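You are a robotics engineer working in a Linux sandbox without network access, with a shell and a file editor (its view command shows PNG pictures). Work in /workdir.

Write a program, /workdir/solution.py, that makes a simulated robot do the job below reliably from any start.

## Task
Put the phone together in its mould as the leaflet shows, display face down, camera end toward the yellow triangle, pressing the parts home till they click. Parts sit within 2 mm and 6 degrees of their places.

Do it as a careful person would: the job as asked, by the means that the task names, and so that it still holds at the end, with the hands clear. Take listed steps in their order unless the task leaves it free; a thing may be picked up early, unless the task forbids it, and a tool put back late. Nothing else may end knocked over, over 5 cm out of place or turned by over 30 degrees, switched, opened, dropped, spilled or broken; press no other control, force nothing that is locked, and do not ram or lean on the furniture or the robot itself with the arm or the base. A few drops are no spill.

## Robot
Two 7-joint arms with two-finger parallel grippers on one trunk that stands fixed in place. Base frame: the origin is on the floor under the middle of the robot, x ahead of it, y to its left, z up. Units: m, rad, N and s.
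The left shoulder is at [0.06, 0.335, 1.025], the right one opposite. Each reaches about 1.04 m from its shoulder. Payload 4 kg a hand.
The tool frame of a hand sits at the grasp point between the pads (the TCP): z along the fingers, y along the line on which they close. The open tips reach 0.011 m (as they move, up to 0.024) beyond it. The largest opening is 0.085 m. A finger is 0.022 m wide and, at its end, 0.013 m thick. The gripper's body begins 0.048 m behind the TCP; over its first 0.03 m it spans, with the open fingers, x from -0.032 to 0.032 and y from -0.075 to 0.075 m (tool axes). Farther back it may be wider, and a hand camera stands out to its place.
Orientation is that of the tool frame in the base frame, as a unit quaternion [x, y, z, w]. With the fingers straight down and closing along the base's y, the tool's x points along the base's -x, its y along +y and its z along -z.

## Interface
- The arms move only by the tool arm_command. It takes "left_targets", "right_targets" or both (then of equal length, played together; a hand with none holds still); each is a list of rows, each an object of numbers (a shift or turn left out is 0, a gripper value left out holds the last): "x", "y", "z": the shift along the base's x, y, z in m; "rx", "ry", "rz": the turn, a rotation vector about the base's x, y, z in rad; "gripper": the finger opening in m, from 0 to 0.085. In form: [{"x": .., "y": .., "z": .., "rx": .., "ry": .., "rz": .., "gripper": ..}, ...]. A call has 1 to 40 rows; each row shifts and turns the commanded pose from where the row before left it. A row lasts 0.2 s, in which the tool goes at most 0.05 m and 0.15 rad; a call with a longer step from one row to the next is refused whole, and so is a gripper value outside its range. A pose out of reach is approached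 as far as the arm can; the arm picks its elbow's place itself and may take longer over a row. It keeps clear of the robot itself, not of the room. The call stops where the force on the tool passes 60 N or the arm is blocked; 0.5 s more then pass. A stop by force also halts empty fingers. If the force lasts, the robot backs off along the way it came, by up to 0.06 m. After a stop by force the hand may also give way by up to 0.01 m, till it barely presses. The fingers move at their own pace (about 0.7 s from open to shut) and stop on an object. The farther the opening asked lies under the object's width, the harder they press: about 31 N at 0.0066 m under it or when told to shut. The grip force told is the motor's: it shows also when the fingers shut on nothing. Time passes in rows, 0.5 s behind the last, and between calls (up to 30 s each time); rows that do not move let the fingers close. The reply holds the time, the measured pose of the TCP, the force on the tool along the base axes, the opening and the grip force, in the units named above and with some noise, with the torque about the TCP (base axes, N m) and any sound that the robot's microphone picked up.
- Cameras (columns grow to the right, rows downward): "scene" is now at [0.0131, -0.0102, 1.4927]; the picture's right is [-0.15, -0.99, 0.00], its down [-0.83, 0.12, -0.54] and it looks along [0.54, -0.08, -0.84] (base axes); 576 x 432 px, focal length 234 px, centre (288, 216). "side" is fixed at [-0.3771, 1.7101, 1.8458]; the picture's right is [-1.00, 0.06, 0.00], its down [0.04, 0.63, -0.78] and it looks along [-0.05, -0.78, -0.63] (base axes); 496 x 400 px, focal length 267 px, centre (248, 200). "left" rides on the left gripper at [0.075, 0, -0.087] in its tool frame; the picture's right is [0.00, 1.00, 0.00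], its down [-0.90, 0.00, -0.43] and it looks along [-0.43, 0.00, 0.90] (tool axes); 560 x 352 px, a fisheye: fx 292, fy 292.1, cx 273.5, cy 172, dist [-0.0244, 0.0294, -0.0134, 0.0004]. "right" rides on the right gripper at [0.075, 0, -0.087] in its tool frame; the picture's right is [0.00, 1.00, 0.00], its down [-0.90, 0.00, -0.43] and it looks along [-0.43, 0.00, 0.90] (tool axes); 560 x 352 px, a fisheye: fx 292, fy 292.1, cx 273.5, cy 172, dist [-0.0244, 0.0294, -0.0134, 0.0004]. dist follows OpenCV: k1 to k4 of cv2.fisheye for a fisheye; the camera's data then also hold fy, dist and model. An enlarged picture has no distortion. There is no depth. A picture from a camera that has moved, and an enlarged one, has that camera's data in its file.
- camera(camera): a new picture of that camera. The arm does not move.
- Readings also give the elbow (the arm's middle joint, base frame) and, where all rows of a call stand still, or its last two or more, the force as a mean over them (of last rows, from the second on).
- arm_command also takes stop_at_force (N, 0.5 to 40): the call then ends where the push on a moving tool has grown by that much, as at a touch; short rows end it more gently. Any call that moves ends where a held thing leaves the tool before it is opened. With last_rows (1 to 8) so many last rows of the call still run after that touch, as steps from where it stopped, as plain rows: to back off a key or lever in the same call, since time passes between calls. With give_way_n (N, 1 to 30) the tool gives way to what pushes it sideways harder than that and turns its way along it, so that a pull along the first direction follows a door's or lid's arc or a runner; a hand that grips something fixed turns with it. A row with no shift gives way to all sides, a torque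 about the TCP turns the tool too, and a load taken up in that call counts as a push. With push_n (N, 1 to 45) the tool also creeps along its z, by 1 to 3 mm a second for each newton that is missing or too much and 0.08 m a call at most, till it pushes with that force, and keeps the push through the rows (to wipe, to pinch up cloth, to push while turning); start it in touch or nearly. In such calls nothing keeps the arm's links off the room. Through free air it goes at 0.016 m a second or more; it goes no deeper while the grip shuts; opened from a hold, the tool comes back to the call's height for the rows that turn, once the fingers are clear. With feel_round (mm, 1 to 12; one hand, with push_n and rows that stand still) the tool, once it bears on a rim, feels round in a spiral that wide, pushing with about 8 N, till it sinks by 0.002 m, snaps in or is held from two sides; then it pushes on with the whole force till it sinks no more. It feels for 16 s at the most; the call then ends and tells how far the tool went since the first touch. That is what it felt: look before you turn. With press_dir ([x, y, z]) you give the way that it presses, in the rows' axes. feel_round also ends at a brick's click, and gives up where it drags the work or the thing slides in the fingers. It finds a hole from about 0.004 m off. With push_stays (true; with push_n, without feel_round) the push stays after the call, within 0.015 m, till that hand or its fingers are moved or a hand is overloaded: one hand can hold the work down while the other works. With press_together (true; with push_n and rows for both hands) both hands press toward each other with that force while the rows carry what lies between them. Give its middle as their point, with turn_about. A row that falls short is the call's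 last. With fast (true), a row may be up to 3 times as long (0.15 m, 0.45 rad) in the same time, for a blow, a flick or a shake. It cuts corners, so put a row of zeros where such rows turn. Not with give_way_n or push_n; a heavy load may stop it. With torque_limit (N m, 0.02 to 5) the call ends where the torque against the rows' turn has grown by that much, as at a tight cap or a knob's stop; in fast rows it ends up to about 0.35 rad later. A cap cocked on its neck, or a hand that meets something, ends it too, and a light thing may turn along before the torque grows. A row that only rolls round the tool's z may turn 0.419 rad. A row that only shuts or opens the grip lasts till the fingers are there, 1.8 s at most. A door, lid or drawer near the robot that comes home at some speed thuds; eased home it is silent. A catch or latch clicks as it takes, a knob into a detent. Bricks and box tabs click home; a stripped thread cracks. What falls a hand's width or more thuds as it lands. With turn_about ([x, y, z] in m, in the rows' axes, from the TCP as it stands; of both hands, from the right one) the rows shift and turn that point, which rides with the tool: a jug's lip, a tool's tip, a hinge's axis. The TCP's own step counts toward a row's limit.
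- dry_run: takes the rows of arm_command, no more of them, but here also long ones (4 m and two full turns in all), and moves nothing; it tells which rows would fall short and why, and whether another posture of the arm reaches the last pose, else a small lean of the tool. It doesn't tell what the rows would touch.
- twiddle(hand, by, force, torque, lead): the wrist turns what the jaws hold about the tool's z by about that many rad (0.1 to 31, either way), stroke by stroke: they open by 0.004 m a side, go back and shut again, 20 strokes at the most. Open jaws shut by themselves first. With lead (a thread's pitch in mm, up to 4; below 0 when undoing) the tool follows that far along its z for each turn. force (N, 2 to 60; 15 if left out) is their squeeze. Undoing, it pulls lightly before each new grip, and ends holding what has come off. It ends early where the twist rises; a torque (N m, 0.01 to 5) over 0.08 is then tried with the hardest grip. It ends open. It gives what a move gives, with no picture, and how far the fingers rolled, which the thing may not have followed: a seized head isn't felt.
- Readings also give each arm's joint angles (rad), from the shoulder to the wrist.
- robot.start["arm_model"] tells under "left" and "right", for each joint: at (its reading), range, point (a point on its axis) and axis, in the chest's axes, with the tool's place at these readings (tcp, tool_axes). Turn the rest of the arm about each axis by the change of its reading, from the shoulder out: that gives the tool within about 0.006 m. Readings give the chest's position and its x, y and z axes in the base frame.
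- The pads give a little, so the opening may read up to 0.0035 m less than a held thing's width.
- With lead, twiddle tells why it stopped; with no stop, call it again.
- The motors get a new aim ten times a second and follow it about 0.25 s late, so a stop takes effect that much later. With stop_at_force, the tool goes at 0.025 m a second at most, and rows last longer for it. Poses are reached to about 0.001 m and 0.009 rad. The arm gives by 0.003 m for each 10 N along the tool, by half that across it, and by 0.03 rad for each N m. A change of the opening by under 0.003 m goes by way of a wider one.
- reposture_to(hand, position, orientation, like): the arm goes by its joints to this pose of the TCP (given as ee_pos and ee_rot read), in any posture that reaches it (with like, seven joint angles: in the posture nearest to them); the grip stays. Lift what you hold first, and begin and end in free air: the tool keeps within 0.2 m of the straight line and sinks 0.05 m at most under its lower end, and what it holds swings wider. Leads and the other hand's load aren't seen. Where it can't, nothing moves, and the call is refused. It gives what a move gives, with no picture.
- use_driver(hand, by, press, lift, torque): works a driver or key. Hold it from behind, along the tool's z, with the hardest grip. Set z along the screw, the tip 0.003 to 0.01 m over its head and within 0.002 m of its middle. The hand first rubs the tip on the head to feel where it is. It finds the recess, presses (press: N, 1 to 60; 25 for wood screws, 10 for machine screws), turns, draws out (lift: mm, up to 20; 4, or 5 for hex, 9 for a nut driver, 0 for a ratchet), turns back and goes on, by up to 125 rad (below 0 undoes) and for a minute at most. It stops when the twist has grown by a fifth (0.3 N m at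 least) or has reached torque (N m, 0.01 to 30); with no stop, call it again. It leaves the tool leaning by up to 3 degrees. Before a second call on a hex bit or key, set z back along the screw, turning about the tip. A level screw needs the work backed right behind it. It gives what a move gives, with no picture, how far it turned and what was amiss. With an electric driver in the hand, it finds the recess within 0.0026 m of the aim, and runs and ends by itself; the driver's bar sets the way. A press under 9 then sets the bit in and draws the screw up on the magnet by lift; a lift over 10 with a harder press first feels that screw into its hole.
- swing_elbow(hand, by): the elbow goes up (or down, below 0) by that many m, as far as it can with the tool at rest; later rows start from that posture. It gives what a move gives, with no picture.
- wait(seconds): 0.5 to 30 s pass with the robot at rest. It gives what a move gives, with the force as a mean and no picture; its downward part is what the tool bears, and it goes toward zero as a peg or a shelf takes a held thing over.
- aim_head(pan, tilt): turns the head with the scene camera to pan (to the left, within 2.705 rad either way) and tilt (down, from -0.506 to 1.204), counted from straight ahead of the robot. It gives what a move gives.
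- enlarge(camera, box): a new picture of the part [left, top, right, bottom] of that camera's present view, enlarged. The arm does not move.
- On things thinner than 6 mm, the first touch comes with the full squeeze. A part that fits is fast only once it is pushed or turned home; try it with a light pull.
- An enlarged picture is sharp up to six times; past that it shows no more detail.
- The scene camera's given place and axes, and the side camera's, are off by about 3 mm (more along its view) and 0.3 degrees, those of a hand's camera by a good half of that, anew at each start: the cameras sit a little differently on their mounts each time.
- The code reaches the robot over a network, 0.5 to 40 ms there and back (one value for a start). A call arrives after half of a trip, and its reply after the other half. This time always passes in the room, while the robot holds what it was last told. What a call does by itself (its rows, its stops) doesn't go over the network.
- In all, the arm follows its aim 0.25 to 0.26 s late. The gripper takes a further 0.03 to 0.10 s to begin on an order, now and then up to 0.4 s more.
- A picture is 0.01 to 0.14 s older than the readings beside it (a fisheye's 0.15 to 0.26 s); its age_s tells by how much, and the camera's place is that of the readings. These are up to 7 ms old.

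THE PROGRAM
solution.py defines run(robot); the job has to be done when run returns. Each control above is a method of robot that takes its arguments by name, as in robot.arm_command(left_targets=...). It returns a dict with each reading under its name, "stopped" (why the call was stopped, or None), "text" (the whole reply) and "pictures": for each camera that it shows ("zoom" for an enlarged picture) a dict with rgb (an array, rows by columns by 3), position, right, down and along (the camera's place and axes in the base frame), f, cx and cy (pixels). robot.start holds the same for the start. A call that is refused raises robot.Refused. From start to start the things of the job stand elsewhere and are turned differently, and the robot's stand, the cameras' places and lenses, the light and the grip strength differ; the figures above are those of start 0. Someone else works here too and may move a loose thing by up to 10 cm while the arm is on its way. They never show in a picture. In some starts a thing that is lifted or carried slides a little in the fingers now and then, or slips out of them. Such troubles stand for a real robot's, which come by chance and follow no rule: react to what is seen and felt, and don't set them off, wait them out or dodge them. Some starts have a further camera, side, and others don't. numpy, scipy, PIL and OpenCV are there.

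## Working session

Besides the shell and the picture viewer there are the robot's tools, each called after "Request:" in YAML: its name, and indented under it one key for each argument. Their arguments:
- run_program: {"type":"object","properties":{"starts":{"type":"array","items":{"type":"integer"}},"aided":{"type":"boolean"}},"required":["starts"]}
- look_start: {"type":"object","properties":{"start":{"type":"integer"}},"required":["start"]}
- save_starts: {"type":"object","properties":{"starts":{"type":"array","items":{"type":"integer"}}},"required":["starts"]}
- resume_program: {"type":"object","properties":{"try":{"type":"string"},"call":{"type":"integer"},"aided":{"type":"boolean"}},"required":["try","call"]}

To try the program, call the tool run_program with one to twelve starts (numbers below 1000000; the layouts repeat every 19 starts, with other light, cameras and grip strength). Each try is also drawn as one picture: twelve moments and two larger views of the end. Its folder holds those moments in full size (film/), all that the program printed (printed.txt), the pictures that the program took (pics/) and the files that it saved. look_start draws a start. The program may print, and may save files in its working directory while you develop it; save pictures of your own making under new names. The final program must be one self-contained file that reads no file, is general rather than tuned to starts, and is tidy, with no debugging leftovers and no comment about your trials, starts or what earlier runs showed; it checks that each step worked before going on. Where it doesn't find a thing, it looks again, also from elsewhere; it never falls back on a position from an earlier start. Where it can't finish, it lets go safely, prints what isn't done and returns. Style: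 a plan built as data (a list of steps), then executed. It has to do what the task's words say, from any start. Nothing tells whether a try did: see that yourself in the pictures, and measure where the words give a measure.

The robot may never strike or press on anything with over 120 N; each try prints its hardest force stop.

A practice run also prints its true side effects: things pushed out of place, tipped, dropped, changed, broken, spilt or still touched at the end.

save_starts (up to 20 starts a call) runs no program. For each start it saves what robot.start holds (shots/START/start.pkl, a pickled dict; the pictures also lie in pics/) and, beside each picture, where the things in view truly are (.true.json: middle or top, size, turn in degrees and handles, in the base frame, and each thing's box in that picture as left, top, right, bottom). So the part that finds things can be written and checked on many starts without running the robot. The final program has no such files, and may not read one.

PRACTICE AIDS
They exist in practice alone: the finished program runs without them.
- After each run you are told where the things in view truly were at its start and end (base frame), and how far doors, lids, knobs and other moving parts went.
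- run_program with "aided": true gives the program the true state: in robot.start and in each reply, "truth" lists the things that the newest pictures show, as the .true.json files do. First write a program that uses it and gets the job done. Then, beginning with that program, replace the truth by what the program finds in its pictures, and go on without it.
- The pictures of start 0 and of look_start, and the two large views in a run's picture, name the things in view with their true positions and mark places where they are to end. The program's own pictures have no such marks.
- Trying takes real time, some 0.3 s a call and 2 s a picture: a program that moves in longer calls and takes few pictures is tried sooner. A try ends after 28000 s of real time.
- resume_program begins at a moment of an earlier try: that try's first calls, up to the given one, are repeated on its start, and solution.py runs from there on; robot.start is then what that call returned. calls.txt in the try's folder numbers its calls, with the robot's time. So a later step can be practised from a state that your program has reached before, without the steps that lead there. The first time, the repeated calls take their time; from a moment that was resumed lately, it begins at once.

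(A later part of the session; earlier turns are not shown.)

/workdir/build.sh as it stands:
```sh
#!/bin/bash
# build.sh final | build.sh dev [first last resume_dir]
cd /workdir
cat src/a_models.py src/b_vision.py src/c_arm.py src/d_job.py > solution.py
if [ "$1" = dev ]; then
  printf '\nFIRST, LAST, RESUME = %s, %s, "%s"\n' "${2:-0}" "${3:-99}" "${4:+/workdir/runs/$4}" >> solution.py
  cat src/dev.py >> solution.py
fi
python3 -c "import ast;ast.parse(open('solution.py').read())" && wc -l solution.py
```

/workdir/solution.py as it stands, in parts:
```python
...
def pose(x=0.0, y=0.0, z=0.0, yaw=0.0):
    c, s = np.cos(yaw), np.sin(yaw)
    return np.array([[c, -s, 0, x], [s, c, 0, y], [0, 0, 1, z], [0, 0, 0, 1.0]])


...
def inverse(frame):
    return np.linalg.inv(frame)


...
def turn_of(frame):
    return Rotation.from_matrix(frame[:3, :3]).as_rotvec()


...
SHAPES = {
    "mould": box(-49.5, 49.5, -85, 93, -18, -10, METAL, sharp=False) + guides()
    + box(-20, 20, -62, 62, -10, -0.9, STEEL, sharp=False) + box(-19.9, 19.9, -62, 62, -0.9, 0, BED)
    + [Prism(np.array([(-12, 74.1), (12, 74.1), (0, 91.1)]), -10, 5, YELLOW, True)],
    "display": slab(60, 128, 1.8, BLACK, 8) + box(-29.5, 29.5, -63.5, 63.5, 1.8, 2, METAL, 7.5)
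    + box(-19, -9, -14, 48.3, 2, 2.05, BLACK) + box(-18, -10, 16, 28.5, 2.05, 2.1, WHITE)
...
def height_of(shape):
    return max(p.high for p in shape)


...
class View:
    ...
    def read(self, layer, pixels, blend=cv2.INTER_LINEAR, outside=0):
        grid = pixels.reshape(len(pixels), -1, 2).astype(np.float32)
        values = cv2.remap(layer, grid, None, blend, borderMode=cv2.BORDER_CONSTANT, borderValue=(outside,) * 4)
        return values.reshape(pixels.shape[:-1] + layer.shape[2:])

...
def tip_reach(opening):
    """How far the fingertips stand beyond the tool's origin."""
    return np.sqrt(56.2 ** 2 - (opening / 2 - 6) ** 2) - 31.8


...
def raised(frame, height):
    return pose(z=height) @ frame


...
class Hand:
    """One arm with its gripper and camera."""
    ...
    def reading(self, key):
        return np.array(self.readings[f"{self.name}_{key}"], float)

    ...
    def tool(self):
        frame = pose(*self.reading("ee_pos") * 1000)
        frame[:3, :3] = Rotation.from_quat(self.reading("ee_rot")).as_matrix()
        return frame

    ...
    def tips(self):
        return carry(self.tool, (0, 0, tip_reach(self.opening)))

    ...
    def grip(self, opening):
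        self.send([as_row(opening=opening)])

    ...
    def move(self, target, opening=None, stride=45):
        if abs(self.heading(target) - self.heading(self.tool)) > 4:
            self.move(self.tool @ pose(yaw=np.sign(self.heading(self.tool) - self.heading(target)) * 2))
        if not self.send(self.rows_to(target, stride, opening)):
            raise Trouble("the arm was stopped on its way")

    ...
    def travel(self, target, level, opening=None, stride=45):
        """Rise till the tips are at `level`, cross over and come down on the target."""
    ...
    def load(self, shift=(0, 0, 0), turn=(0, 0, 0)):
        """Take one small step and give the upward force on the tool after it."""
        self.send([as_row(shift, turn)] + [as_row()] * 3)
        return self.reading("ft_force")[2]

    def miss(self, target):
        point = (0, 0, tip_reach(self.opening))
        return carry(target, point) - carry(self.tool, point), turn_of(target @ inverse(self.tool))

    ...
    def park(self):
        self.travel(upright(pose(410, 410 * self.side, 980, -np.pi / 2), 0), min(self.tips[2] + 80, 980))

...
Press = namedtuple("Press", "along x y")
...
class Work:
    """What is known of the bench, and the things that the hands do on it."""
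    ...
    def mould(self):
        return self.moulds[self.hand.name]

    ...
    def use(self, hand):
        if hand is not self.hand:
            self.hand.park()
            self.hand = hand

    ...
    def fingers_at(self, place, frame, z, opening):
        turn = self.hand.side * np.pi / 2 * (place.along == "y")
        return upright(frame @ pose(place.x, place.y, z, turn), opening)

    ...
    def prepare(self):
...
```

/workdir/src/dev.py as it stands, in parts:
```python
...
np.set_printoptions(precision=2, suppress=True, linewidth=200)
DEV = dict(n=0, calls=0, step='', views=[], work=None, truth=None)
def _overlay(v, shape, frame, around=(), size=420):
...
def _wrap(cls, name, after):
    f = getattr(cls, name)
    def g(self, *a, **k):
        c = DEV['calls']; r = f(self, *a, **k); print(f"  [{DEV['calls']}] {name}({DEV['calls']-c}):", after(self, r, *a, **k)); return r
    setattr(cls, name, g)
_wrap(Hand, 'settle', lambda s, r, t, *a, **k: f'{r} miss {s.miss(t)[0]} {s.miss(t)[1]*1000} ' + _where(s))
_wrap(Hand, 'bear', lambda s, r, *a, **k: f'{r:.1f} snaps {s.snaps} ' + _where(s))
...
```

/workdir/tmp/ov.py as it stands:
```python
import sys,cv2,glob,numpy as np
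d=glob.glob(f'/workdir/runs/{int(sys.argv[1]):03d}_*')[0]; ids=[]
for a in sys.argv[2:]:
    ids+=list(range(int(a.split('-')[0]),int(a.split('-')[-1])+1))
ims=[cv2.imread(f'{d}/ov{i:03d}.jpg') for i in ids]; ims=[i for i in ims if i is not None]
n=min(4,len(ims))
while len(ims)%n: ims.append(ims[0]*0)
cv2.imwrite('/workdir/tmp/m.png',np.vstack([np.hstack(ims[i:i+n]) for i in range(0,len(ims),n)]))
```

```bash
cd /workdir; cut -c1-190 runs/010_start0/log.txt
```

```text
    ov1 locate mould s=0.72 at [502.52 -15.33 758.  ] deg [ -0.     0.   -90.06] moved [ 0.03  0.12 -0.  ]
      score 0.75
  [12] arm_command ['stopped in row 23 (left hand): the force on the tool changed by as much as was asked; the commanded pose now l']
         tips [501.75 -16.2  757.62] w=0.0 gf=24.6 F=[-0.3  0.7 -0.2]
         tips [501.4  -16.2  757.62] w=0.0 gf=24.1 F=[ 2.1 -0.1  2.5]
         tips [501.35 -16.2  757.62] w=0.0 gf=24.2 F=[ 1.5 -0.9  4.6]
  [15] bear(3): 4.8 snaps 0 tips [501.35 -16.2  757.62] w=0.0 gf=24.2 F=[ 1.5 -0.9  4.6]
    ov2 locate mould s=0.86 at [502.55 -15.32 757.62] deg [ -0.     0.   -90.07] moved [-0.69  0.07 -0.  ]
      score 0.75
    ov3 locate mould s=0.81 at [501.51 -15.27 757.62] deg [ -0.     0.   -90.07] moved [-0.03  0.16 -0.  ]
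      score 0.72
    ov4 locate mould s=0.72 at [504.81 -17.83 757.62] deg [ -0.    -0.   -89.94] moved [-0.17 -0.02 -0.  ]
      score 0.73
    ov5 locate mould s=0.84 at [504.55 -17.97 757.62] deg [ -0.    -0.   -90.14] moved [-0.83 -0.28 -0.  ]
      score 0.66
    ov6 locate mould s=0.88 at [506.71 -16.44 757.62] deg [ -0.     0.   -90.09] moved [ 0.03  0.02 -0.  ]
      score 0.70
  [28] measure_mould(22): [504.89 -15.17 757.62] -89.98 mount [-0.61  1.84  0.46] [-1.69  3.58 -0.59]
    ov7 locate mould s=0.92 at [504.13 -19.03 757.62] deg [  0.    -0.   -90.23] moved [0.1  0.02 0.  ]
      score 0.75
  [42] arm_command ['stopped in row 21 (right hand): the force on the tool changed by as much as was asked; the commanded pose now ']
         tips [504.   -19.15 757.92] w=0.1 gf=24.6 F=[ 0.3  0.4 -0.2]
         tips [504.   -19.15 757.92] w=0.1 gf=25.5 F=[-1.3  0.   2.8]
         tips [504.   -19.15 757.92] w=0.1 gf=25.5 F=[-0.4 -0.4  4.4]
  [45] bear(3): 4.6 snaps 0 tips [504.   -19.15 757.92] w=0.1 gf=25.5 F=[-0.4 -0.4  4.4]
    ov8 locate mould s=0.95 at [504.03 -19.02 757.92] deg [  0.    -0.   -90.21] moved [-0.69 -0.07  0.  ]
      score 0.75
    ov9 locate mould s=0.92 at [503.79 -18.67 757.92] deg [ -0.     0.   -90.19] moved [ 0.05 -0.25  0.  ]
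      score 0.73
    ov10 locate mould s=0.83 at [500.94 -13.97 757.92] deg [ -0.    -0.   -90.05] moved [-1.15 -0.08  0.  ]
      score 0.75
    ov11 locate mould s=0.72 at [501.23 -14.05 757.92] deg [ -0.    -0.   -90.11] moved [ 0.4  -0.13 -0.  ]
      score 0.71
    ov12 locate mould s=0.84 at [503.65 -11.4  757.92] deg [ -0.    -0.   -90.29] moved [-0.02  0.29  0.  ]
      score 0.74
  [58] measure_mould(22): [505.01 -15.08 757.92] -89.70 mount [1.9  1.12 0.71] [ 0.95  8.99 -6.03]
== 0 display (call 64)
    ov13 locate display s=0.75 at [-189.23  -66.89   -5.  ] deg [-0.   -0.    0.81] moved [-0.42 -0.26 -0.  ]
      score 0.79
    ov14 locate display s=0.69 at [-188.78  -67.04   -5.  ] deg [-0.    0.    0.54] moved [ 0.05 -0.15 -0.  ]
      score 0.88
    ov15 inspect display s=0.68 at [-188.78  -67.05   -5.  ] deg [-0.    0.    0.54] moved [ 0.   -0.02 -0.  ]
  [81] settle(6): True miss [-0.14  0.11 -0.36] [ 2.    0.01 -4.09] tips [-188.67  -66.92   -5.33] w=65.2 gf=0.0 F=[-1.  -0.7 -0.1]
  [82] grip(1): tips [-188.76  -66.82   -7.16] w=59.9 gf=8.2 F=[-1.   0.2  0.6]
    ov16 in_hand display s=0.82 at [-188.43  -67.22   25.49] deg [ 0.  -0.   0.7] moved [-0.06  0.03 -0.01]
    ov17 in_hand display s=0.85 at [-0.09  0.02  9.3 ] deg [ 0.47 -0.01  0.04] moved [ 0.01 -0.01  0.  ]
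  [90] drop_of(0): 0.00
  [109] settle(19): True miss [-0.13  0.07 -0.1 ] [-1.91  2.13  3.3 ] tips [-0.27 -0.06  0.74] w=59.9 gf=8.3 F=[ 1.4 -0.4  0.7]
    ov18 in_hand display s=0.82 at [0.68 0.32 2.8 ] deg [ 0.12 -0.24 -0.09] moved [ 0.01  0.   -0.  ]
  [111] drop_of(0): 0.00
  [124] settle(13): True miss [-0.03 -0.17  0.21] [ 6.18  2.17 -2.46] tips [-0.52 -0.16  0.44] w=59.9 gf=8.2 F=[-0.8 -0.2  0.1]
    ov19 in_hand display s=0.66 at [-0.05  0.19  2.57] deg [ 0.1  -0.35  0.12] moved [ 0.04  0.16 -0.03]
  [126] drop_of(0): 0.00
  [142] settle(16): True miss [-0.19 -0.13 -0.16] [-3.82  1.83  1.94] tips [-0.51 -0.16 -1.96] w=59.9 gf=8.7 F=[5.7 0.8 0.7]
  [143] grip(1): tips [-0.11 -0.22 -1.58] w=61.5 gf=0.0 F=[-0.4 -0.3 -0.8]
    ov20 examine display s=0.84 at [ 0.05 -0.09 -0.17] deg [-0.09  0.03 -0.13] moved [ 0.05 -0.09 -0.17]
  [149] examine(5): LIES [ 0.05 -0.09 -0.17] deg [-0.09  0.03 -0.13]
== done display calls 85 real 140s
== 1 middle frame (call 149)
    ov21 locate middle frame s=0.56 at [-98.82 -66.19  -5.  ] deg [0.   0.   0.78] moved [-0.12 -0.22  0.  ]
      score 0.85
    ov22 locate middle frame s=0.77 at [-98.7  -65.69  -5.  ] deg [0.   0.   0.76] moved [0.12 0.1  0.  ]
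      score 0.92
    ov23 inspect middle frame s=0.76 at [-98.7  -65.68  -5.  ] deg [0.   0.   0.75] moved [0. 0. 0.]
  [163] settle(4): True miss [-0.03 -0.1   0.24] [-0.04  6.   -4.51] tips [-98.8  -65.65  -5.02] w=65.6 gf=0.0 F=[ 0.6 -0.1  0.2]
  [164] grip(1): tips [-98.94 -65.75  -6.04] w=60.0 gf=8.8 F=[-0.3  0.5  0.3]
    ov24 in_hand middle frame s=0.58 at [-98.4  -65.66  25.48] deg [-0.09 -0.12  1.11] moved [ 0.21 -0.25  0.08]
    ov25 in_hand middle frame s=0.58 at [ 0.44  0.04 11.15] deg [ 0.28 -0.12 -0.4 ] moved [ 0.   -0.05  0.07]
    ov26 register phone s=0.00 at [0. 0. 0.] deg [ 0.  0. -0.] moved [0. 0. 0.]
  [172] drop_of(0): 1.59
  [196] settle(24): True miss [ 0.16  0.06 -0.15] [-1.88 -1.12  1.02] tips [-0.55 -0.33  3.76] w=60.0 gf=9.0 F=[0.  0.8 0. ]
    ov27 in_hand middle frame s=0.62 at [ 0.05 -0.24  5.03] deg [-0.04  0.1  -0.03] moved [-0.01 -0.08  0.08]
    ov28 register phone s=0.00 at [0. 0. 0.] deg [ 0.  0. -0.] moved [0. 0. 0.]
  [198] drop_of(0): 1.67
  [204] settle(6): True miss [-0.06 -0.15 -0.06] [-1.83 -0.72  0.44] tips [-0.75 -0.03  2.46] w=60.0 gf=8.5 F=[ 0.5 -0.1  0.7]
  [205] grip(1): tips [-0.04 -0.25  2.55] w=61.6 gf=0.0 F=[-0.7 -0.2 -0.4]
    ov29 register phone s=0.68 at [ 0.04 -0.53 -0.  ] deg [ 0.    0.   -0.01] moved [ 0.04 -0.53 -0.  ]
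    ov30 examine middle frame s=0.42 at [0.05 1.92 2.33] deg [ 0.15 -0.05  0.06] moved [ 0.05 -0.08  0.33]
  [211] examine(5): LIES [0.01 2.44 0.33] deg [ 0.15 -0.05  0.07]
  [213] grip(1): tips [ 0.24 -2.12 15.  ] w=0.1 gf=23.3 F=[-0.3  0.6  0.2]
  [222] settle(8): True miss [-0.04  0.37 -0.12] [ 0.   -2.    5.45] tips [ 0.38 -1.52  4.99] w=0.1 gf=21.3 F=[0.  0.  1.4]
         tips [-0.82 -1.82  4.99] w=0.1 gf=21.4 F=[ 0.7 -0.1 -0.1]
         tips [ 0.38 -1.67  4.89] w=0.1 gf=21.5 F=[-0.1 -1.2  2.1]
         tips [ 0.58 -1.57  4.69] w=0.1 gf=21.0 F=[-0.5  0.4  3.4]
  [226] arm_command ['heard: snap']
         tips [ 0.88 -1.37  3.59] w=0.1 gf=21.3 F=[-0.4  1.   4.7]
  [226] bear(4): 4.8 snaps 1 tips [ 0.88 -1.37  3.59] w=0.1 gf=21.3 F=[-0.4  1.   4.7]
    ov31 register phone s=0.00 at [ 0.04 -0.53 -0.  ] deg [ 0.    0.   -0.01] moved [-0.  0.  0.]
    ov32 examine middle frame s=0.69 at [0.02 0.03 2.56] deg [ 0.49  0.16 -0.1 ] moved [-0.03 -0.25  0.56]
  [231] examine(4): LIES [-0.03  0.55  0.56] deg [ 0.49  0.16 -0.09]
== done middle frame calls 82 real 130s
== 2 selfie camera (call 231)
    ov33 locate selfie camera s=0.97 at [207.21 -36.25  -5.  ] deg [-0.   -0.    1.57] moved [0.07 0.02 0.  ]
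      score 0.86
    ov34 locate selfie camera s=0.96 at [207.02 -36.64  -5.  ] deg [-0.    0.    1.55] moved [-0.19  0.21  0.  ]
      score 0.86
    ov35 inspect selfie camera s=0.96 at [207.02 -36.64  -5.  ] deg [-0.    0.    1.55] moved [-0.  0.  0.]
  [247] settle(6): True miss [ 0.01 -0.18  0.31] [-4.03  1.93 -1.73] tips [206.8  -36.08  -4.3 ] w=14.9 gf=0.1 F=[-0.1 -0.4  0.1]
  [248] grip(1): tips [206.8  -36.08  -4.31] w=10.3 gf=12.2 F=[ 0.2 -0.3  0.5]
    ov36 in_hand selfie camera s=0.75 at [207.04 -35.59  24.  ] deg [-0.01 -0.    1.87] moved [ 0.21 -0.16 -0.  ]
    ov37 in_hand selfie camera s=0.74 at [15.21 56.56 12.8 ] deg [-0.   -0.11  0.17] moved [ 0.03 -0.04 -0.  ]
    ov38 register phone s=0.85 at [0.49 0.52 0.  ] deg [ 0.    0.   -0.09] moved [0.45 1.05 0.  ]
  [256] drop_of(0): 1.71
  [279] settle(23): True miss [-0.22  0.23 -0.3 ] [ 1.96 -6.06 -2.7 ] tips [14.48 56.01  6.79] w=10.3 gf=11.8 F=[ 0.7 -0.9 -0.3]
    ov39 in_hand selfie camera s=0.75 at [15.31 56.79  6.2 ] deg [-0.21 -0.11  0.43] moved [-0.01  0.02 -0.  ]
    ov40 register phone s=0.82 at [0.62 0.57 0.  ] deg [ 0.    0.   -0.14] moved [0.13 0.04 0.  ]
  [281] drop_of(0): 1.71
  [290] settle(9): False miss [ 0.14  0.2  -0.09] [-0.06 -3.68 -0.11] tips [14.46 55.63  5.49] w=10.3 gf=11.8 F=[-0.2  2.2  3. ]
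  [291] grip(1): tips [15.45 55.43  5.68] w=11.8 gf=0.1 F=[-0.5 -0.1  0.9]
    ov41 register phone s=0.88 at [0.82 0.8  0.  ] deg [ 0.    0.   -0.13] moved [0.2  0.24 0.  ]
    ov42 examine selfie camera s=0.97 at [15.76 56.69  3.01] deg [ 1.89 -0.1  -0.21] moved [0.1  0.16 0.01]
  [295] examine(3): LIES [ 0.31 -0.08  0.01] deg [ 1.89 -0.09 -0.08]
  [297] grip(1): tips [15.12 55.84 17.69] w=0.3 gf=25.5 F=[-0.8 -0.3 -0.3]
  [305] settle(7): True miss [0.08 0.25 0.11] [4.   0.   7.48] tips [15.06 55.84  7.89] w=0.3 gf=21.1 F=[-0.1  0.7  1.3]
         tips [15.06 55.74  7.89] w=0.3 gf=21.2 F=[ 0.1 -0.3  1. ]
         tips [14.96 55.84  7.69] w=0.3 gf=20.9 F=[-0.8  0.6  2.8]
         tips [14.86 55.94  7.59] w=0.3 gf=20.9 F=[ 0.  -1.7  5.7]
         tips [14.82 56.18  7.49] w=0.3 gf=21.4 F=[-1.1  0.2  8.1]
         tips [14.82 56.23  7.49] w=0.3 gf=20.7 F=[-0.5 -0.2  6.6]
         tips [14.72 56.23  7.49] w=0.3 gf=20.7 F=[-0.2 -0.8 10.1]
         tips [14.72 56.23  7.49] w=0.3 gf=20.6 F=[ 1.6  1.3 10.9]
         tips [14.72 56.23  7.49] w=0.3 gf=20.8 F=[ 0.5  0.3 11.4]
         tips [14.72 56.18  7.39] w=0.3 gf=20.6 F=[-1.  -0.6 15.2]
         tips [14.66 56.19  7.39] w=0.3 gf=21.1 F=[ 0.4 -0.8 16.9]
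         tips [14.97 56.59  7.29] w=0.3 gf=20.7 F=[ 0.4 -1.1 17.9]
         tips [14.97 56.59  7.29] w=0.3 gf=21.3 F=[-1.  -1.4 21. ]
         tips [15.07 56.63  7.29] w=0.3 gf=20.7 F=[-0.1  0.  22.8]
         tips [15.11 56.63  7.29] w=0.3 gf=20.8 F=[ 0.3 -0.9 24.1]
  [319] bear(14): 23.1 snaps 0 tips [15.11 56.63  7.29] w=0.3 gf=20.8 F=[ 0.3 -0.9 24.1]
    ov43 register phone s=0.86 at [0.78 0.82 0.  ] deg [ 0.    0.   -0.17] moved [-0.04  0.02  0.  ]
    ov44 examine selfie camera s=0.97 at [15.81 56.49  3.01] deg [ 1.81 -0.16  0.23] moved [-0.04  0.12  0.01]
  [324] examine(4): LIES [ 0.37 -0.28  0.01] deg [ 1.81 -0.15  0.39]
== done selfie camera calls 93 real 140s
== 3 earpiece (call 324)
    ov45 locate earpiece s=0.83 at [208.8 -85.7  -5. ] deg [0.   0.   1.48] moved [-0.04  0.06 -0.  ]
      score 0.89
    ov46 locate earpiece s=1.00 at [207.97 -85.32  -5.  ] deg [-0.   -0.    1.38] moved [-0.17  0.11  0.  ]
      score 0.91
    ov47 inspect earpiece s=1.00 at [207.97 -85.32  -5.  ] deg [-0.   -0.    1.37] moved [-0.  0.  0.]
  [345] settle(13): True miss [ 0.36 -0.29  0.31] [ 0.04 -2.83 -7.56] tips [204.14 -85.98  -4.  ] w=14.7 gf=0.1 F=[0.1 0.5 0.2]
  [346] grip(1): tips [204.14 -85.98  -4.11] w=10.4 gf=17.9 F=[ 0.  -0.3 -0.5]
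    ov48 in_hand earpiece s=0.87 at [208.87 -86.14  23.1 ] deg [-0.   -0.05  1.93] moved [ 0.09 -0.09  0.  ]
    ov49 in_hand earpiece s=0.81 at [ 0.15 56.51 11.62] deg [ 0.08 -0.36 -0.14] moved [ 0.24 -0.02  0.  ]
    ov50 register phone s=0.59 at [1.44 0.49 0.  ] deg [ 0.    0.   -0.34] moved [ 0.66 -0.33  0.  ]
  [354] drop_of(0): 1.50
  [371] settle(17): True miss [ 0.1  -0.07  0.01] [ 0.67  1.39 -6.33] tips [-4.1  56.05  6.69] w=10.0 gf=17.4 F=[ 0.4 -0.2 -0.1]
    ov51 in_hand earpiece s=0.85 at [ 1.71 56.41  5.8 ] deg [ 0.08 -0.1   0.19] moved [ 0.   -0.01  0.  ]
    ov52 register phone s=0.67 at [ 1.57 -0.37  0.  ] deg [ 0.    0.   -0.25] moved [ 0.13 -0.86  0.  ]
  [373] drop_of(0): 1.50
  [376] settle(3): True miss [-0.04 -0.14 -0.09] [4.66 1.35 0.74] tips [-4.18 56.21  6.79] w=10.0 gf=17.1 F=[ 0.2  0.6 -0.4]
    ov53 in_hand earpiece s=0.87 at [ 1.71 55.77  6.01] deg [ 0.08 -0.34 -0.24] moved [ 0.03 -0.    0.  ]
    ov54 register phone s=0.72 at [ 1.86 -0.39  0.  ] deg [ 0.   -0.   -0.35] moved [ 0.29 -0.03  0.  ]
  [378] drop_of(0): 1.49
  [385] settle(7): False miss [ 0.35  0.09 -0.09] [-2.64  1.35 -2.07] tips [-3.97 55.83  5.49] w=10.0 gf=17.6 F=[ 0.8 -0.2  3.2]
  [386] grip(1): tips [-4.   55.53  5.38] w=11.7 gf=0.0 F=[ 0.3 -0.1  1.1]
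    ov55 register phone s=0.75 at [ 1.4  -0.58  0.  ] deg [ 0.    0.   -0.14] moved [-0.46 -0.19  0.  ]
    ov56 examine earpiece s=0.94 at [ 3.16 54.97  3.04] deg [-0.32 -5.48 -0.23] moved [ 0.96 -0.23  0.04]
  [390] examine(3): LIES [ 1.63 -0.44  0.04] deg [-0.31 -5.48 -0.09]
  [392] grip(1): tips [-0.69 55.33 19.7 ] w=0.1 gf=24.7 F=[ 0.7 -0.3  0.1]
  [401] settle(8): False miss [ 0.43  0.01 -0.52] [-5.65 -5.66 -1.34] tips [-1.36 55.13  9.2 ] w=0.1 gf=21.3 F=[-0.8  0.1  3.9]
         tips [-1.36 55.23  9.2 ] w=0.1 gf=21.1 F=[-0.8  1.1  4.3]
         tips [-1.4  55.26  9.1 ] w=0.1 gf=20.6 F=[-0.3  0.   5.6]
         tips [-1.33 55.43  9.  ] w=0.1 gf=20.7 F=[-0.3 -0.3  6.8]
         tips [-1.33 55.53  9.  ] w=0.1 gf=21.0 F=[-0.6 -0.7  8.9]
         tips [-1.43 55.53  9.  ] w=0.1 gf=21.0 F=[-2.5 -1.4 10.5]
         tips [-1.99 55.6   8.9 ] w=0.1 gf=21.3 F=[-1.8 -2.4 12.6]
         tips [-1.99 55.6   8.8 ] w=0.1 gf=21.2 F=[-1.3 -0.6 14.9]
         tips [-2.1 55.7  8.8] w=0.1 gf=20.8 F=[-1.1 -0.6 14.3]
         tips [-2.03 55.67  8.8 ] w=0.1 gf=21.0 F=[-2.9  0.  16.4]
         tips [-2.06 55.7   8.8 ] w=0.1 gf=21.4 F=[-0.2 -0.6 18.5]
         tips [-2.06 55.63  8.7 ] w=0.1 gf=21.1 F=[-1.3  1.5 21.6]
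         tips [-1.96 55.83  8.5 ] w=0.1 gf=21.1 F=[-1.3  0.2 17.8]
         tips [-1.49 55.96  8.3 ] w=0.1 gf=20.8 F=[-0.4  1.2 23.1]
         tips [-1.63 55.2   7.2 ] w=0.1 gf=20.5 F=[-0.1  0.1 22.1]
         tips [-1.67 55.16  7.1 ] w=0.1 gf=20.9 F=[-1.1  1.4 23.6]
         tips [-1.7  55.17  7.1 ] w=0.1 gf=21.6 F=[ 0.2  1.3 23.9]
         tips [-1.66 55.17  7.1 ] w=0.1 gf=20.3 F=[-0.1  0.8 27.9]
  [418] bear(17): 23.6 snaps 0 tips [-1.66 55.17  7.1 ] w=0.1 gf=20.3 F=[-0.1  0.8 27.9]
    ov57 register phone s=0.81 at [ 1.76 -0.23  0.  ] deg [ 0.    0.   -0.09] moved [0.36 0.35 0.  ]
    ov58 examine earpiece s=1.00 at [ 1.89 55.39  3.02] deg [-0.18 -0.84 -0.18] moved [-0.05 -0.02  0.02]
  [423] examine(4): LIES [ 0.04 -0.38  0.02] deg [-0.18 -0.84 -0.09]
== done earpiece calls 99 real 156s
== 4 main board (call 423)
    ov59 locate main board s=0.84 at [-190.41   42.89   -5.  ] deg [ 0.   -0.    1.03] moved [ 0.14 -0.1  -0.  ]
      score 0.69
    ov60 locate main board s=0.83 at [-190.14   43.33   -5.  ] deg [ 0.   -0.    1.02] moved [-0.12  0.03 -0.  ]
      score 0.82
    ov61 inspect main board s=0.83 at [-190.14   43.33   -5.  ] deg [-0.   -0.    1.02] moved [ 0.  0. -0.]
  [447] settle(13): True miss [ 0.25 -0.41 -0.25] [-4.   -0.04  2.25] tips [-192.36   42.     -4.87] w=59.0 gf=0.0 F=[-0.5 -0.3  0.4]
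  [448] grip(1): tips [-192.26   41.91   -5.37] w=52.4 gf=4.0 F=[-0.2  0.9  2.3]
== done main board calls 25 real 39s
Traceback (most recent call last):
  File "solution.py", line 1044, in run
    try: _run(Spy(robot))
         ~~~~^^^^^^^^^^^^
  File "solution.py", line 939, in run
    work.install(step)
    ~~~~~~~~~~~~^^^^^^
  File "solution.py", line 1021, in _inst
    try: return _install(self, step)
                ~~~~~~~~^^^^^^^^^^^^
  File "solution.py", line 926, in install
    self.lay(step, self.pick(step, self.find(step)))
                   ~~~~~~~~~^^^^^^^^^^^^^^^^^^^^^^^
  File "solution.py", line 837, in pick
    raise Trouble("the fingers did not close on it")
<run_path>.Trouble: the fingers did not close on it
```

```bash
cd /workdir && python3 tmp/ov.py 10 30 32 39 40 42 46 48 51 52 54 56 57
```

```text
(no output)
```

View /workdir/tmp/m.png

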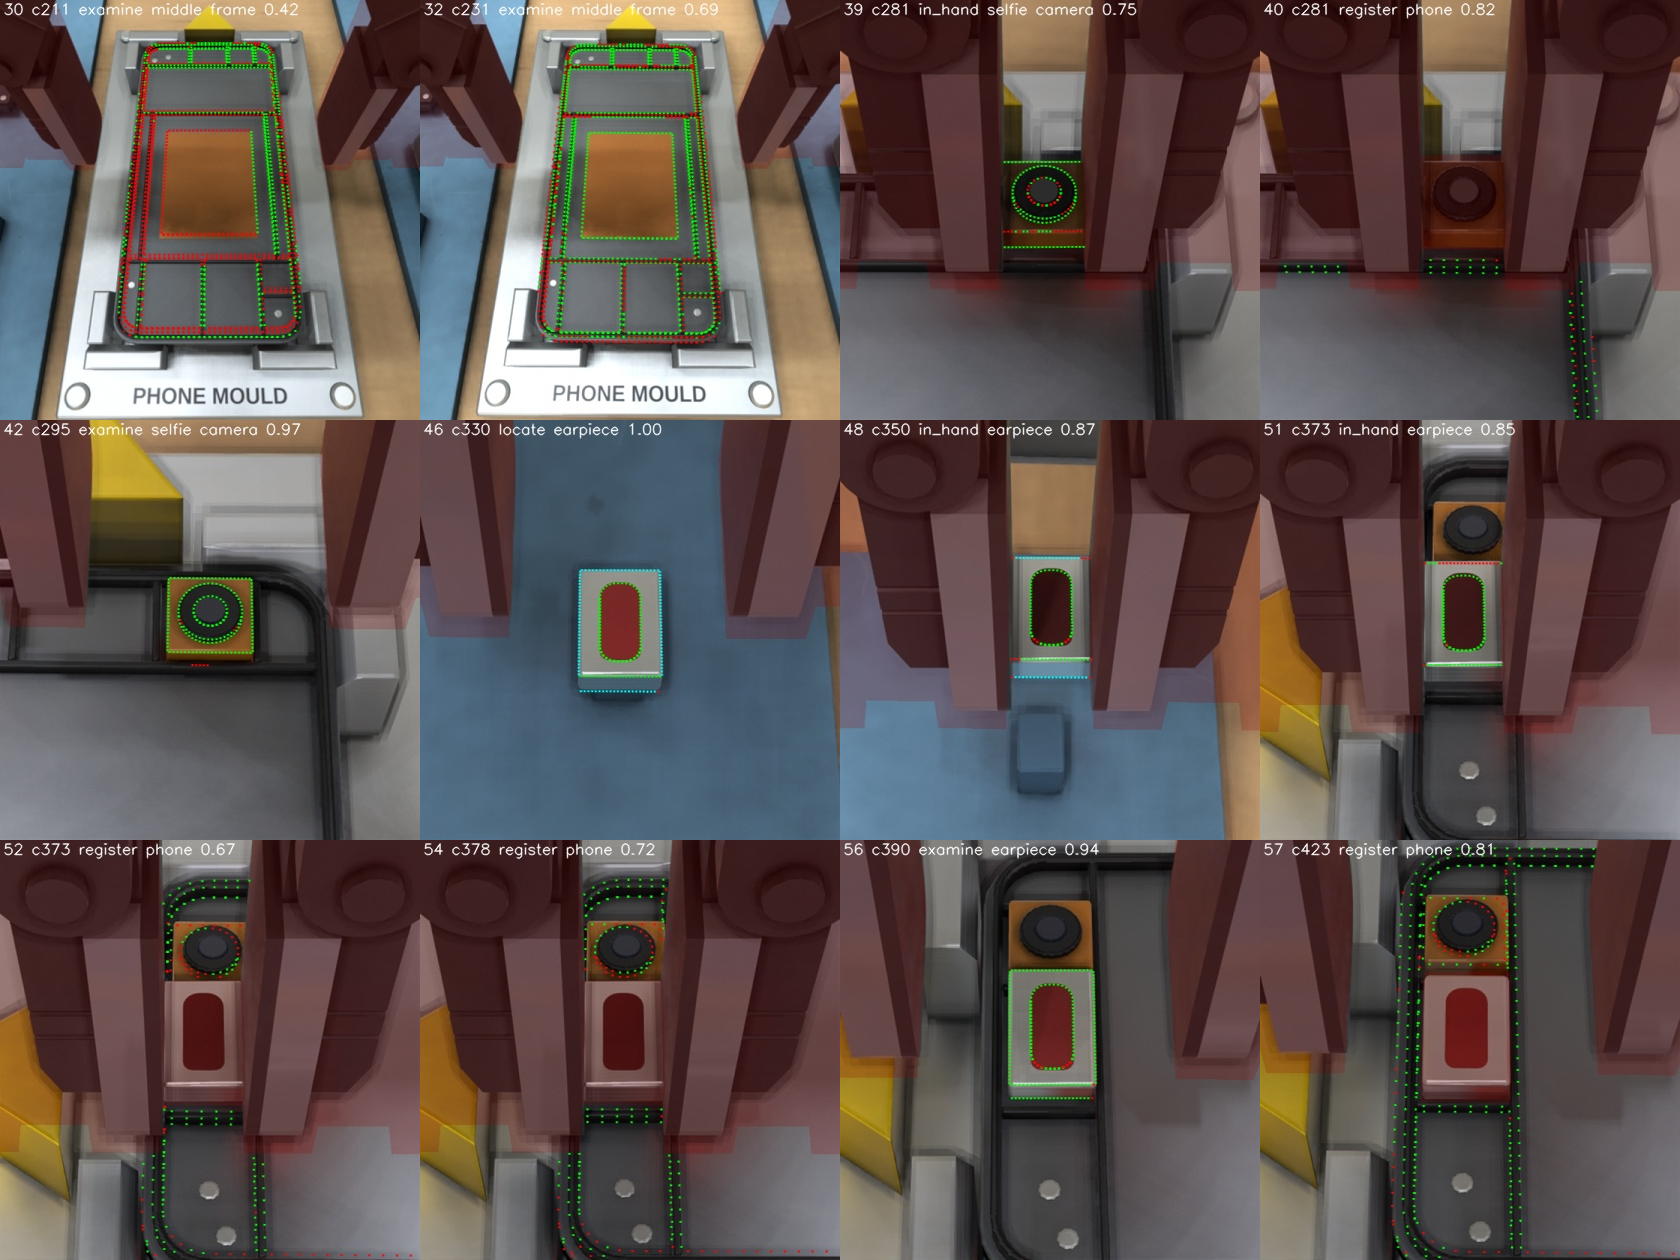

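```bash
cd /workdir && python3 - <<'E'
import cv2,numpy as np
ims=[cv2.resize(cv2.imread(f'runs/005_start0/leaf{i:02d}.png'),(490,490),interpolation=cv2.INTER_AREA) for i in range(1,13)]
cv2.imwrite('tmp/m.png',np.vstack([np.hstack(ims[i:i+4]) for i in range(0,12,4)]))
E
```

```text
(no output)
```

View /workdir/tmp/m.png

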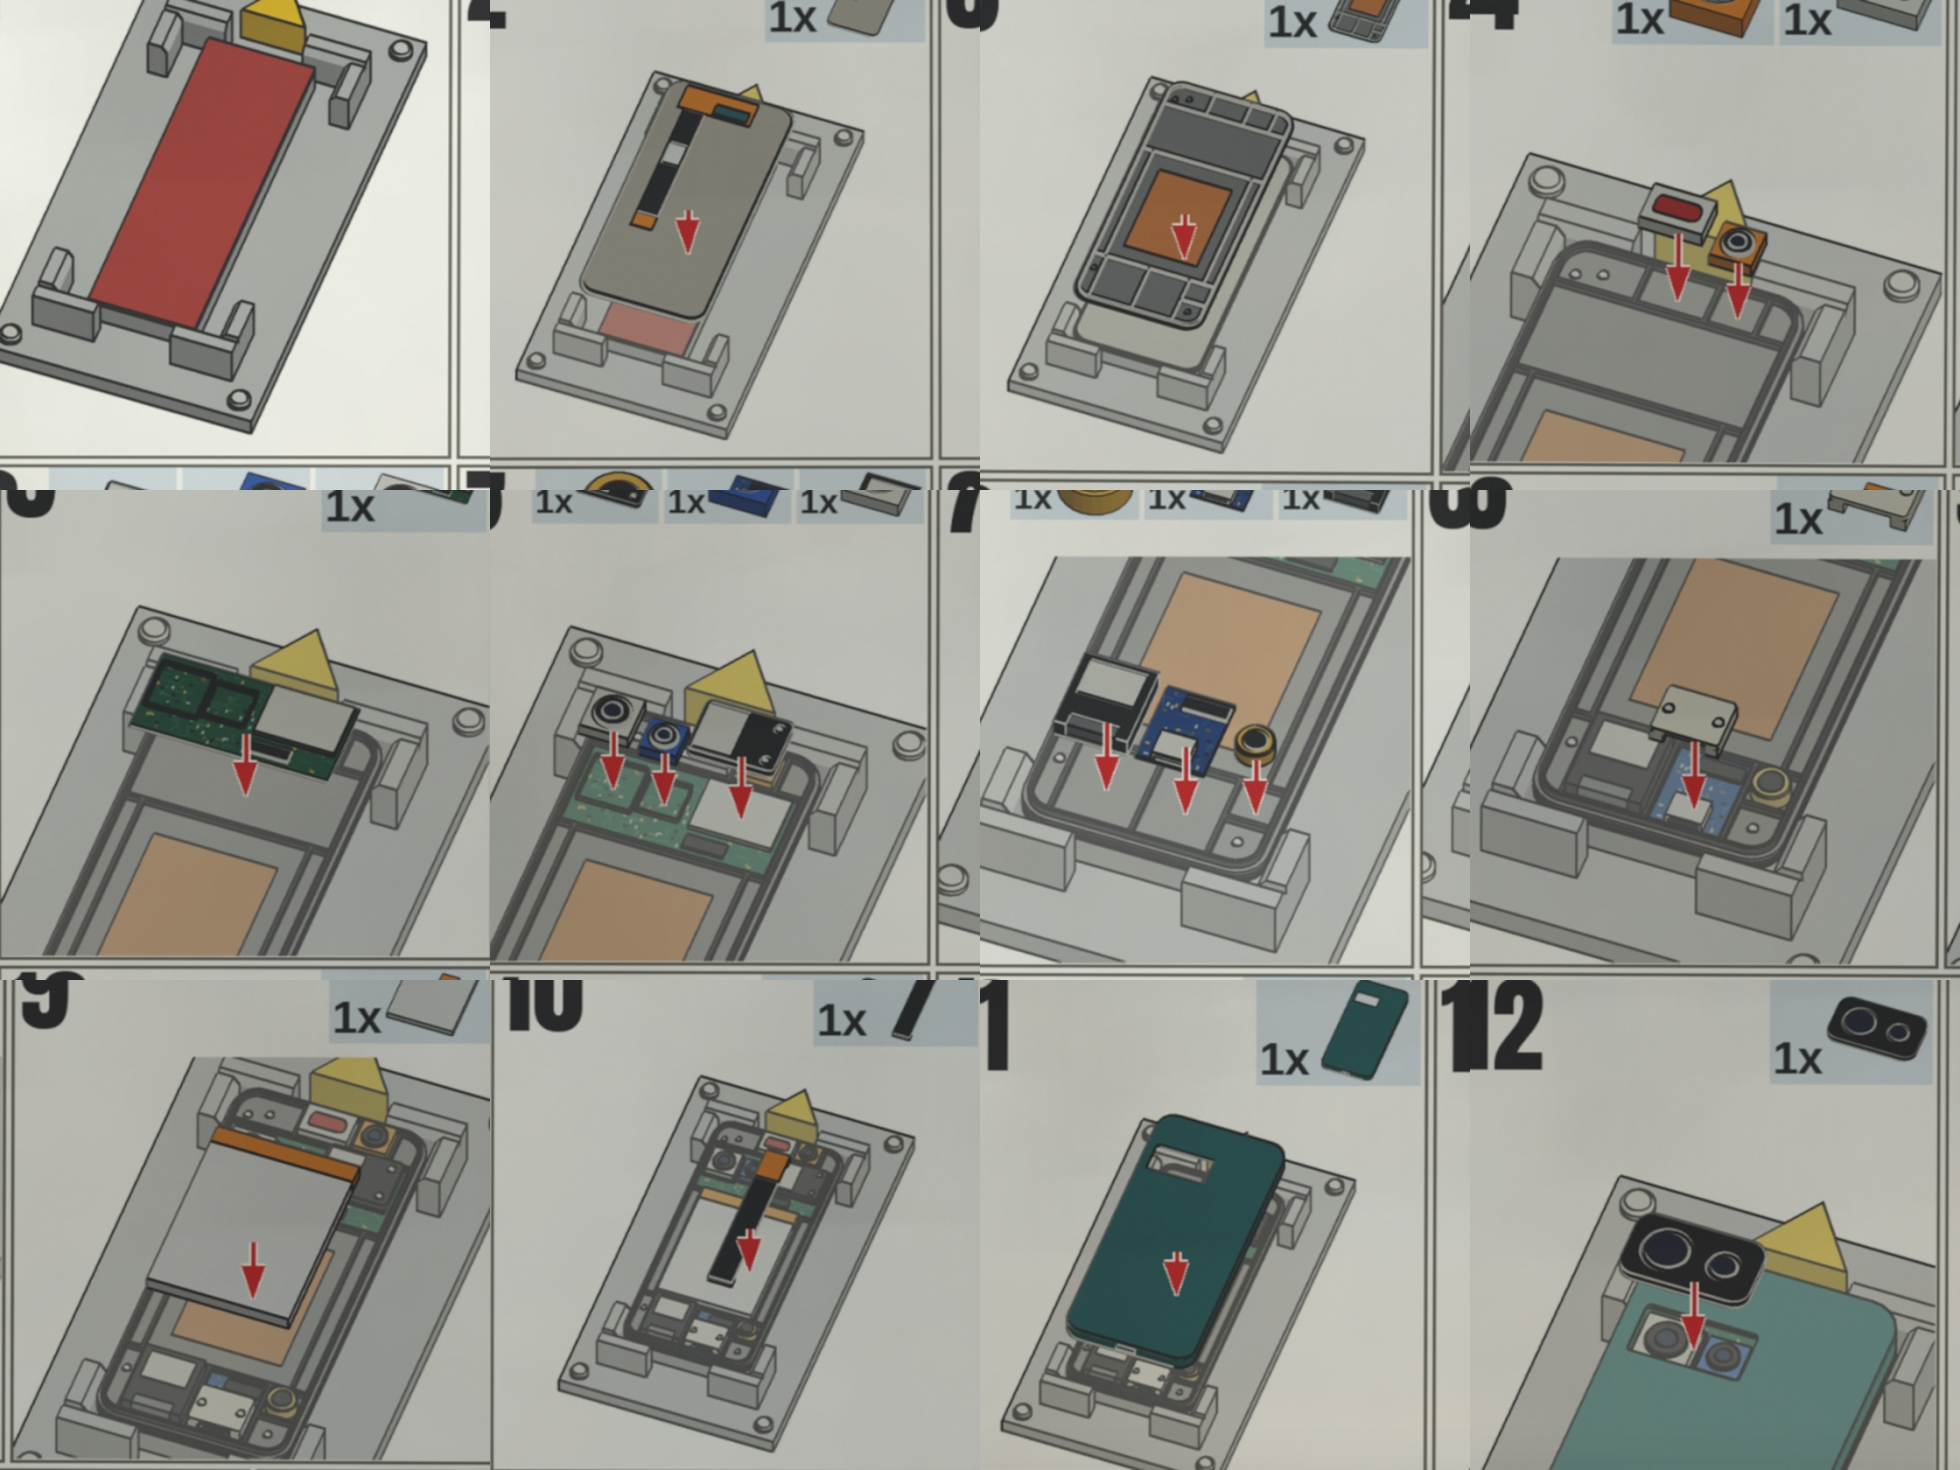

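```bash
cd /workdir && cat > tmp/e2.py <<'E'

def probe(w, tag, frame, top, opening=0, along='x'):
    h = w.hand; t = w.fingers_at(Press(along, 0, 0), frame, top, opening)
    h.travel(raised(t, 5), w.level, opening); h.grip(opening); Hand._settle(h, raised(t, 2.0), 0.5, 0.02, force=2.5)
    line, rest, out = h.tool, h.load(), []
    for i in range(22):
        s, r = h.miss(line); f = h.load((*0.7 * s[:2], -0.7), 0.5 * r) - rest
        if f > 1.3: out.append((f, h.tool[2, 3]))
        if f > 7: break
    out = np.array(out); k = np.polyfit(out[:, 0], out[:, 1], 1) if len(out) > 1 else [0, np.nan]
    print(f'P {h.name} {tag:18s} w={h.opening:.1f} tcp@4N {np.polyval(k,4):.2f} slope {k[0]:.3f} tip {np.polyval(k,4)-tip_reach(h.opening):.2f} model {frame[2,3]+top:.2f} tilt {turn_of(inverse(t)@h.tool)[:2]*1000}')
    h.move(raised(h.tool, 8), stride=4)
AT = {'display': (437.9,173.8), 'middle frame': (439.2,83.6), 'main board': (548,175.2), 'board cover': (549,85), 'battery': (622,176), 'link cable': (623,86),
      'earpiece': (421,-223), 'selfie camera': (469,-222), 'vibration motor': (517,-221), 'back': (463,-132), 'charging board': (583,-116), 'main camera': (584,-174),
      'wide camera': (585,-232), 'loudspeaker': (647,-115), 'port cover': (648,-173), 'lens cover': (649,-231)}
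def part(n, x=0, y=0): return pose(*AT[n], 753, np.radians(-89)) @ pose(x, y)
def _run(robot):
    w = Work(robot); w.prepare(); L, R = w.hands
    probe(w, 'bed', w.mould, 0); probe(w, 'bed', w.mould, 0, 10); probe(w, 'bed', w.mould, 0, 21, 'y')
    for n in ('earpiece', 'selfie camera', 'vibration motor', 'main camera', 'wide camera', 'loudspeaker', 'port cover', 'lens cover', 'back'):
        probe(w, n, part(n), height_of(SHAPES[n]))
    w.use(L)
    for o in (0, 10): probe(w, 'bed', w.mould, 0, o)
    for o in (0, 21, 44, 54, 60): probe(w, 'bed y', w.mould, 0, o, 'y')
    probe(w, 'display', part('display', 3, 0), 2); probe(w, 'frame floor', part('middle frame', 0, -5), 1)
    for n in ('board cover', 'battery', 'link cable'): probe(w, n, part(n), height_of(SHAPES[n]))
    for d in (0.6, 1.2, 1.8, 2.4, 3.5):
        t = w.fingers_at(Press('x', 0, 0), w.mould, -d, 40); L.travel(raised(t, 6), w.level, 45); L._settle(t, 0.2, 0.01); z0 = L.tool[2, 3] - tip_reach(40)
        L.grip(37.5); L.load(); print(f'P bed grip depth {w.mould[2,3]-z0:.2f} -> {w.mould[2,3]-L.tips[2]:.2f} w={L.opening:.1f} gf={L.reading("finger_force")} F={L.reading("ft_force")}'); L.grip(45)
    L.park()
E
python3 - <<'E'
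s=open('/workdir/src/dev.py').read()
s=s.replace("_wrap(Hand, 'settle'","Hand._settle = Hand.settle\n_wrap(Hand, 'settle'")
s=s.replace("[-14:]","[-TAIL:]").replace("DEV = dict(","TAIL = 14\nDEV = dict(")
open('/workdir/src/dev.py','w').write(s)
E
./build.sh dev 0 4 010_start0; cat tmp/e2.py >> solution.py; echo "TAIL=40" >> solution.py; sed -n 62,66p runs/010_start0/calls.txt
```

```text
1051 solution.py
62 113.9 s arm_command
63 114.6 s arm_command
64 114.6 s enlarge
65 120.4 s arm_command
66 122.4 s arm_command
```

Request:
resume_program:
  try: "010_start0"
  call: 64

```text
start 0: the program ran to its end; ended at 975 s after 660 calls; force stops 0; side effects: none; picture: runs/011_start0/film.png
truly, at the start (base frame, m): cleaned display middle [0.438, 0.174, 0.754], turned -89.0 degrees; earpiece middle [0.421, -0.223, 0.755], turned -89.0 degrees; selfie camera middle [0.469, -0.222, 0.755], turned -89.0 degrees; vibration motor middle [0.517, -0.221, 0.755], turned -89.0 degrees; middle frame middle [0.439, 0.084, 0.755], turned -89.0 degrees; main board middle [0.548, 0.175, 0.754], turned -89.0 degrees; board cover middle [0.549, 0.085, 0.754], turned -89.0 degrees; small battery middle [0.622, 0.176, 0.755], turned -89.0 degrees; link cable middle [0.623, 0.086, 0.755], turned -89.0 degrees; phone back middle [0.463, -0.132, 0.756], turned -89.0 degrees; charging board middle [0.583, -0.116, 0.755], turned -89.0 degrees; main camera middle [0.584, -0.174, 0.755], turned -89.0 degrees; wide camera middle [0.585, -0.232, 0.755], turned -89.0 degrees; loudspeaker middle [0.647, -0.115, 0.755], turned -89.0 degrees; port cover middle [0.648, -0.173, 0.755], turned -89.0 degrees; lens cover middle [0.649, -0.231, 0.754], turned -89.0 degrees
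truly, at the end (base frame, m): cleaned display middle [0.439, 0.174, 0.754], turned -89.0 degrees; earpiece middle [0.421, -0.223, 0.755], turned -89.0 degrees; selfie camera middle [0.469, -0.222, 0.755], turned -89.0 degrees; vibration motor middle [0.517, -0.221, 0.755], turned -89.0 degrees; middle frame middle [0.439, 0.084, 0.755], turned -89.0 degrees; main board middle [0.548, 0.175, 0.754], turned -89.0 degrees; board cover middle [0.549, 0.085, 0.754], turned -89.0 degrees; small battery middle [0.622, 0.176, 0.755], turned -89.0 degrees; link cable middle [0.623, 0.086, 0.755], turned -89.0 degrees; phone back middle [0.463, -0.132, 0.756], turned -89.0 degrees; charging board middle [0.583, -0.116, 0.755], turned -89.0 degrees; main camera middle [0.585, -0.174, 0.755], turned -89.0 degrees; wide camera middle [0.586, -0.232, 0.755], turned -89.0 degrees; loudspeaker middle [0.647, -0.115, 0.755], turned -88.0 degrees; port cover middle [0.649, -0.173, 0.755], turned -89.0 degrees; lens cover middle [0.65, -0.231, 0.754], turned -89.0 degrees
 781.95 slope -0.014 tip 757.73 model 757.92 tilt [-1.41 -1.42]
P right earpiece           w=0.0 tcp@4N 780.68 slope -0.017 tip 756.60 model 757.15 tilt [-8.03  3.93]
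P right selfie camera      w=0.0 tcp@4N 781.55 slope -0.042 tip 757.47 model 757.50 tilt [-2.07  7.98]
P right vibration motor    w=0.0 tcp@4N 781.12 slope -0.038 tip 757.05 model 757.20 tilt [-2.02  1.98]
P right main camera        w=0.0 tcp@4N 781.42 slope -0.034 tip 757.34 model 757.50 tilt [ 6.02 -1.95]
P right wide camera        w=0.0 tcp@4N 780.89 slope -0.037 tip 756.82 model 757.00 tilt [-1.96 -4.02]
P right loudspeaker        w=0.0 tcp@4N 781.70 slope -0.000 tip 757.62 model 757.70 tilt [ 4.02 -1.96]
P right port cover         w=0.0 tcp@4N 780.96 slope -0.018 tip 756.88 model 757.10 tilt [0. 0.]
P right lens cover         w=0.0 tcp@4N 779.98 slope -0.158 tip 755.91 model 755.80 tilt [-5.98 -2.05]
P right back               w=0.0 tcp@4N 783.64 slope -0.041 tip 759.56 model 759.95 tilt [-0.03  4.  ]
P left bed                w=0.0 tcp@4N 781.89 slope -0.020 tip 757.82 model 757.62 tilt [-2. -2.]
P left bed                w=10.1 tcp@4N 782.25 slope -0.018 tip 757.86 model 757.62 tilt [ 2. -2.]
P left bed y              w=0.2 tcp@4N 781.99 slope -0.012 tip 757.90 model 757.62 tilt [-1.42  4.24]
P left bed y              w=20.9 tcp@4N 782.14 slope -0.019 tip 757.91 model 757.62 tilt [0. 0.]
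P left bed y              w=44.8 tcp@4N 780.00 slope 0.000 tip 758.05 model 757.62 tilt [-1.41 -1.41]
P left bed y              w=54.2 tcp@4N 778.00 slope -0.000 tip 757.71 model 757.62 tilt [-1.41  1.41]
P left bed y              w=60.1 tcp@4N 776.83 slope -0.013 tip 757.83 model 757.62 tilt [ 0. -0.]
P left display            w=0.0 tcp@4N 779.09 slope -0.008 tip 755.01 model 755.00 tilt [ 2.05 -5.98]
P left frame floor        w=0.0 tcp@4N 778.08 slope -0.055 tip 754.00 model 754.00 tilt [-2.03  3.98]
P left board cover        w=0.0 tcp@4N 779.42 slope -0.035 tip 755.34 model 755.80 tilt [-0.02  2.  ]
P left battery            w=0.0 tcp@4N 781.30 slope 0.000 tip 757.22 model 757.50 tilt [-4.02  1.96]
P left link cable         w=0.0 tcp@4N 780.20 slope -0.083 tip 756.12 model 756.40 tilt [-1.95 -6.02]
P bed grip depth 0.35 -> 0.45 w=38.4 gf=4.0 F=[0.4 0.2 0.5]
P bed grip depth 1.25 -> 1.35 w=39.2 gf=8.9 F=[-0.8  0.6  0.5]
P bed grip depth 2.05 -> 2.11 w=39.5 gf=9.2 F=[ 0.  -0.4 -0.3]
P bed grip depth 2.45 -> 2.52 w=40.2 gf=9.3 F=[0.  0.9 0.9]
P bed grip depth 3.35 -> 3.66 w=39.9 gf=8.9 F=[0.  1.1 0.8]
```

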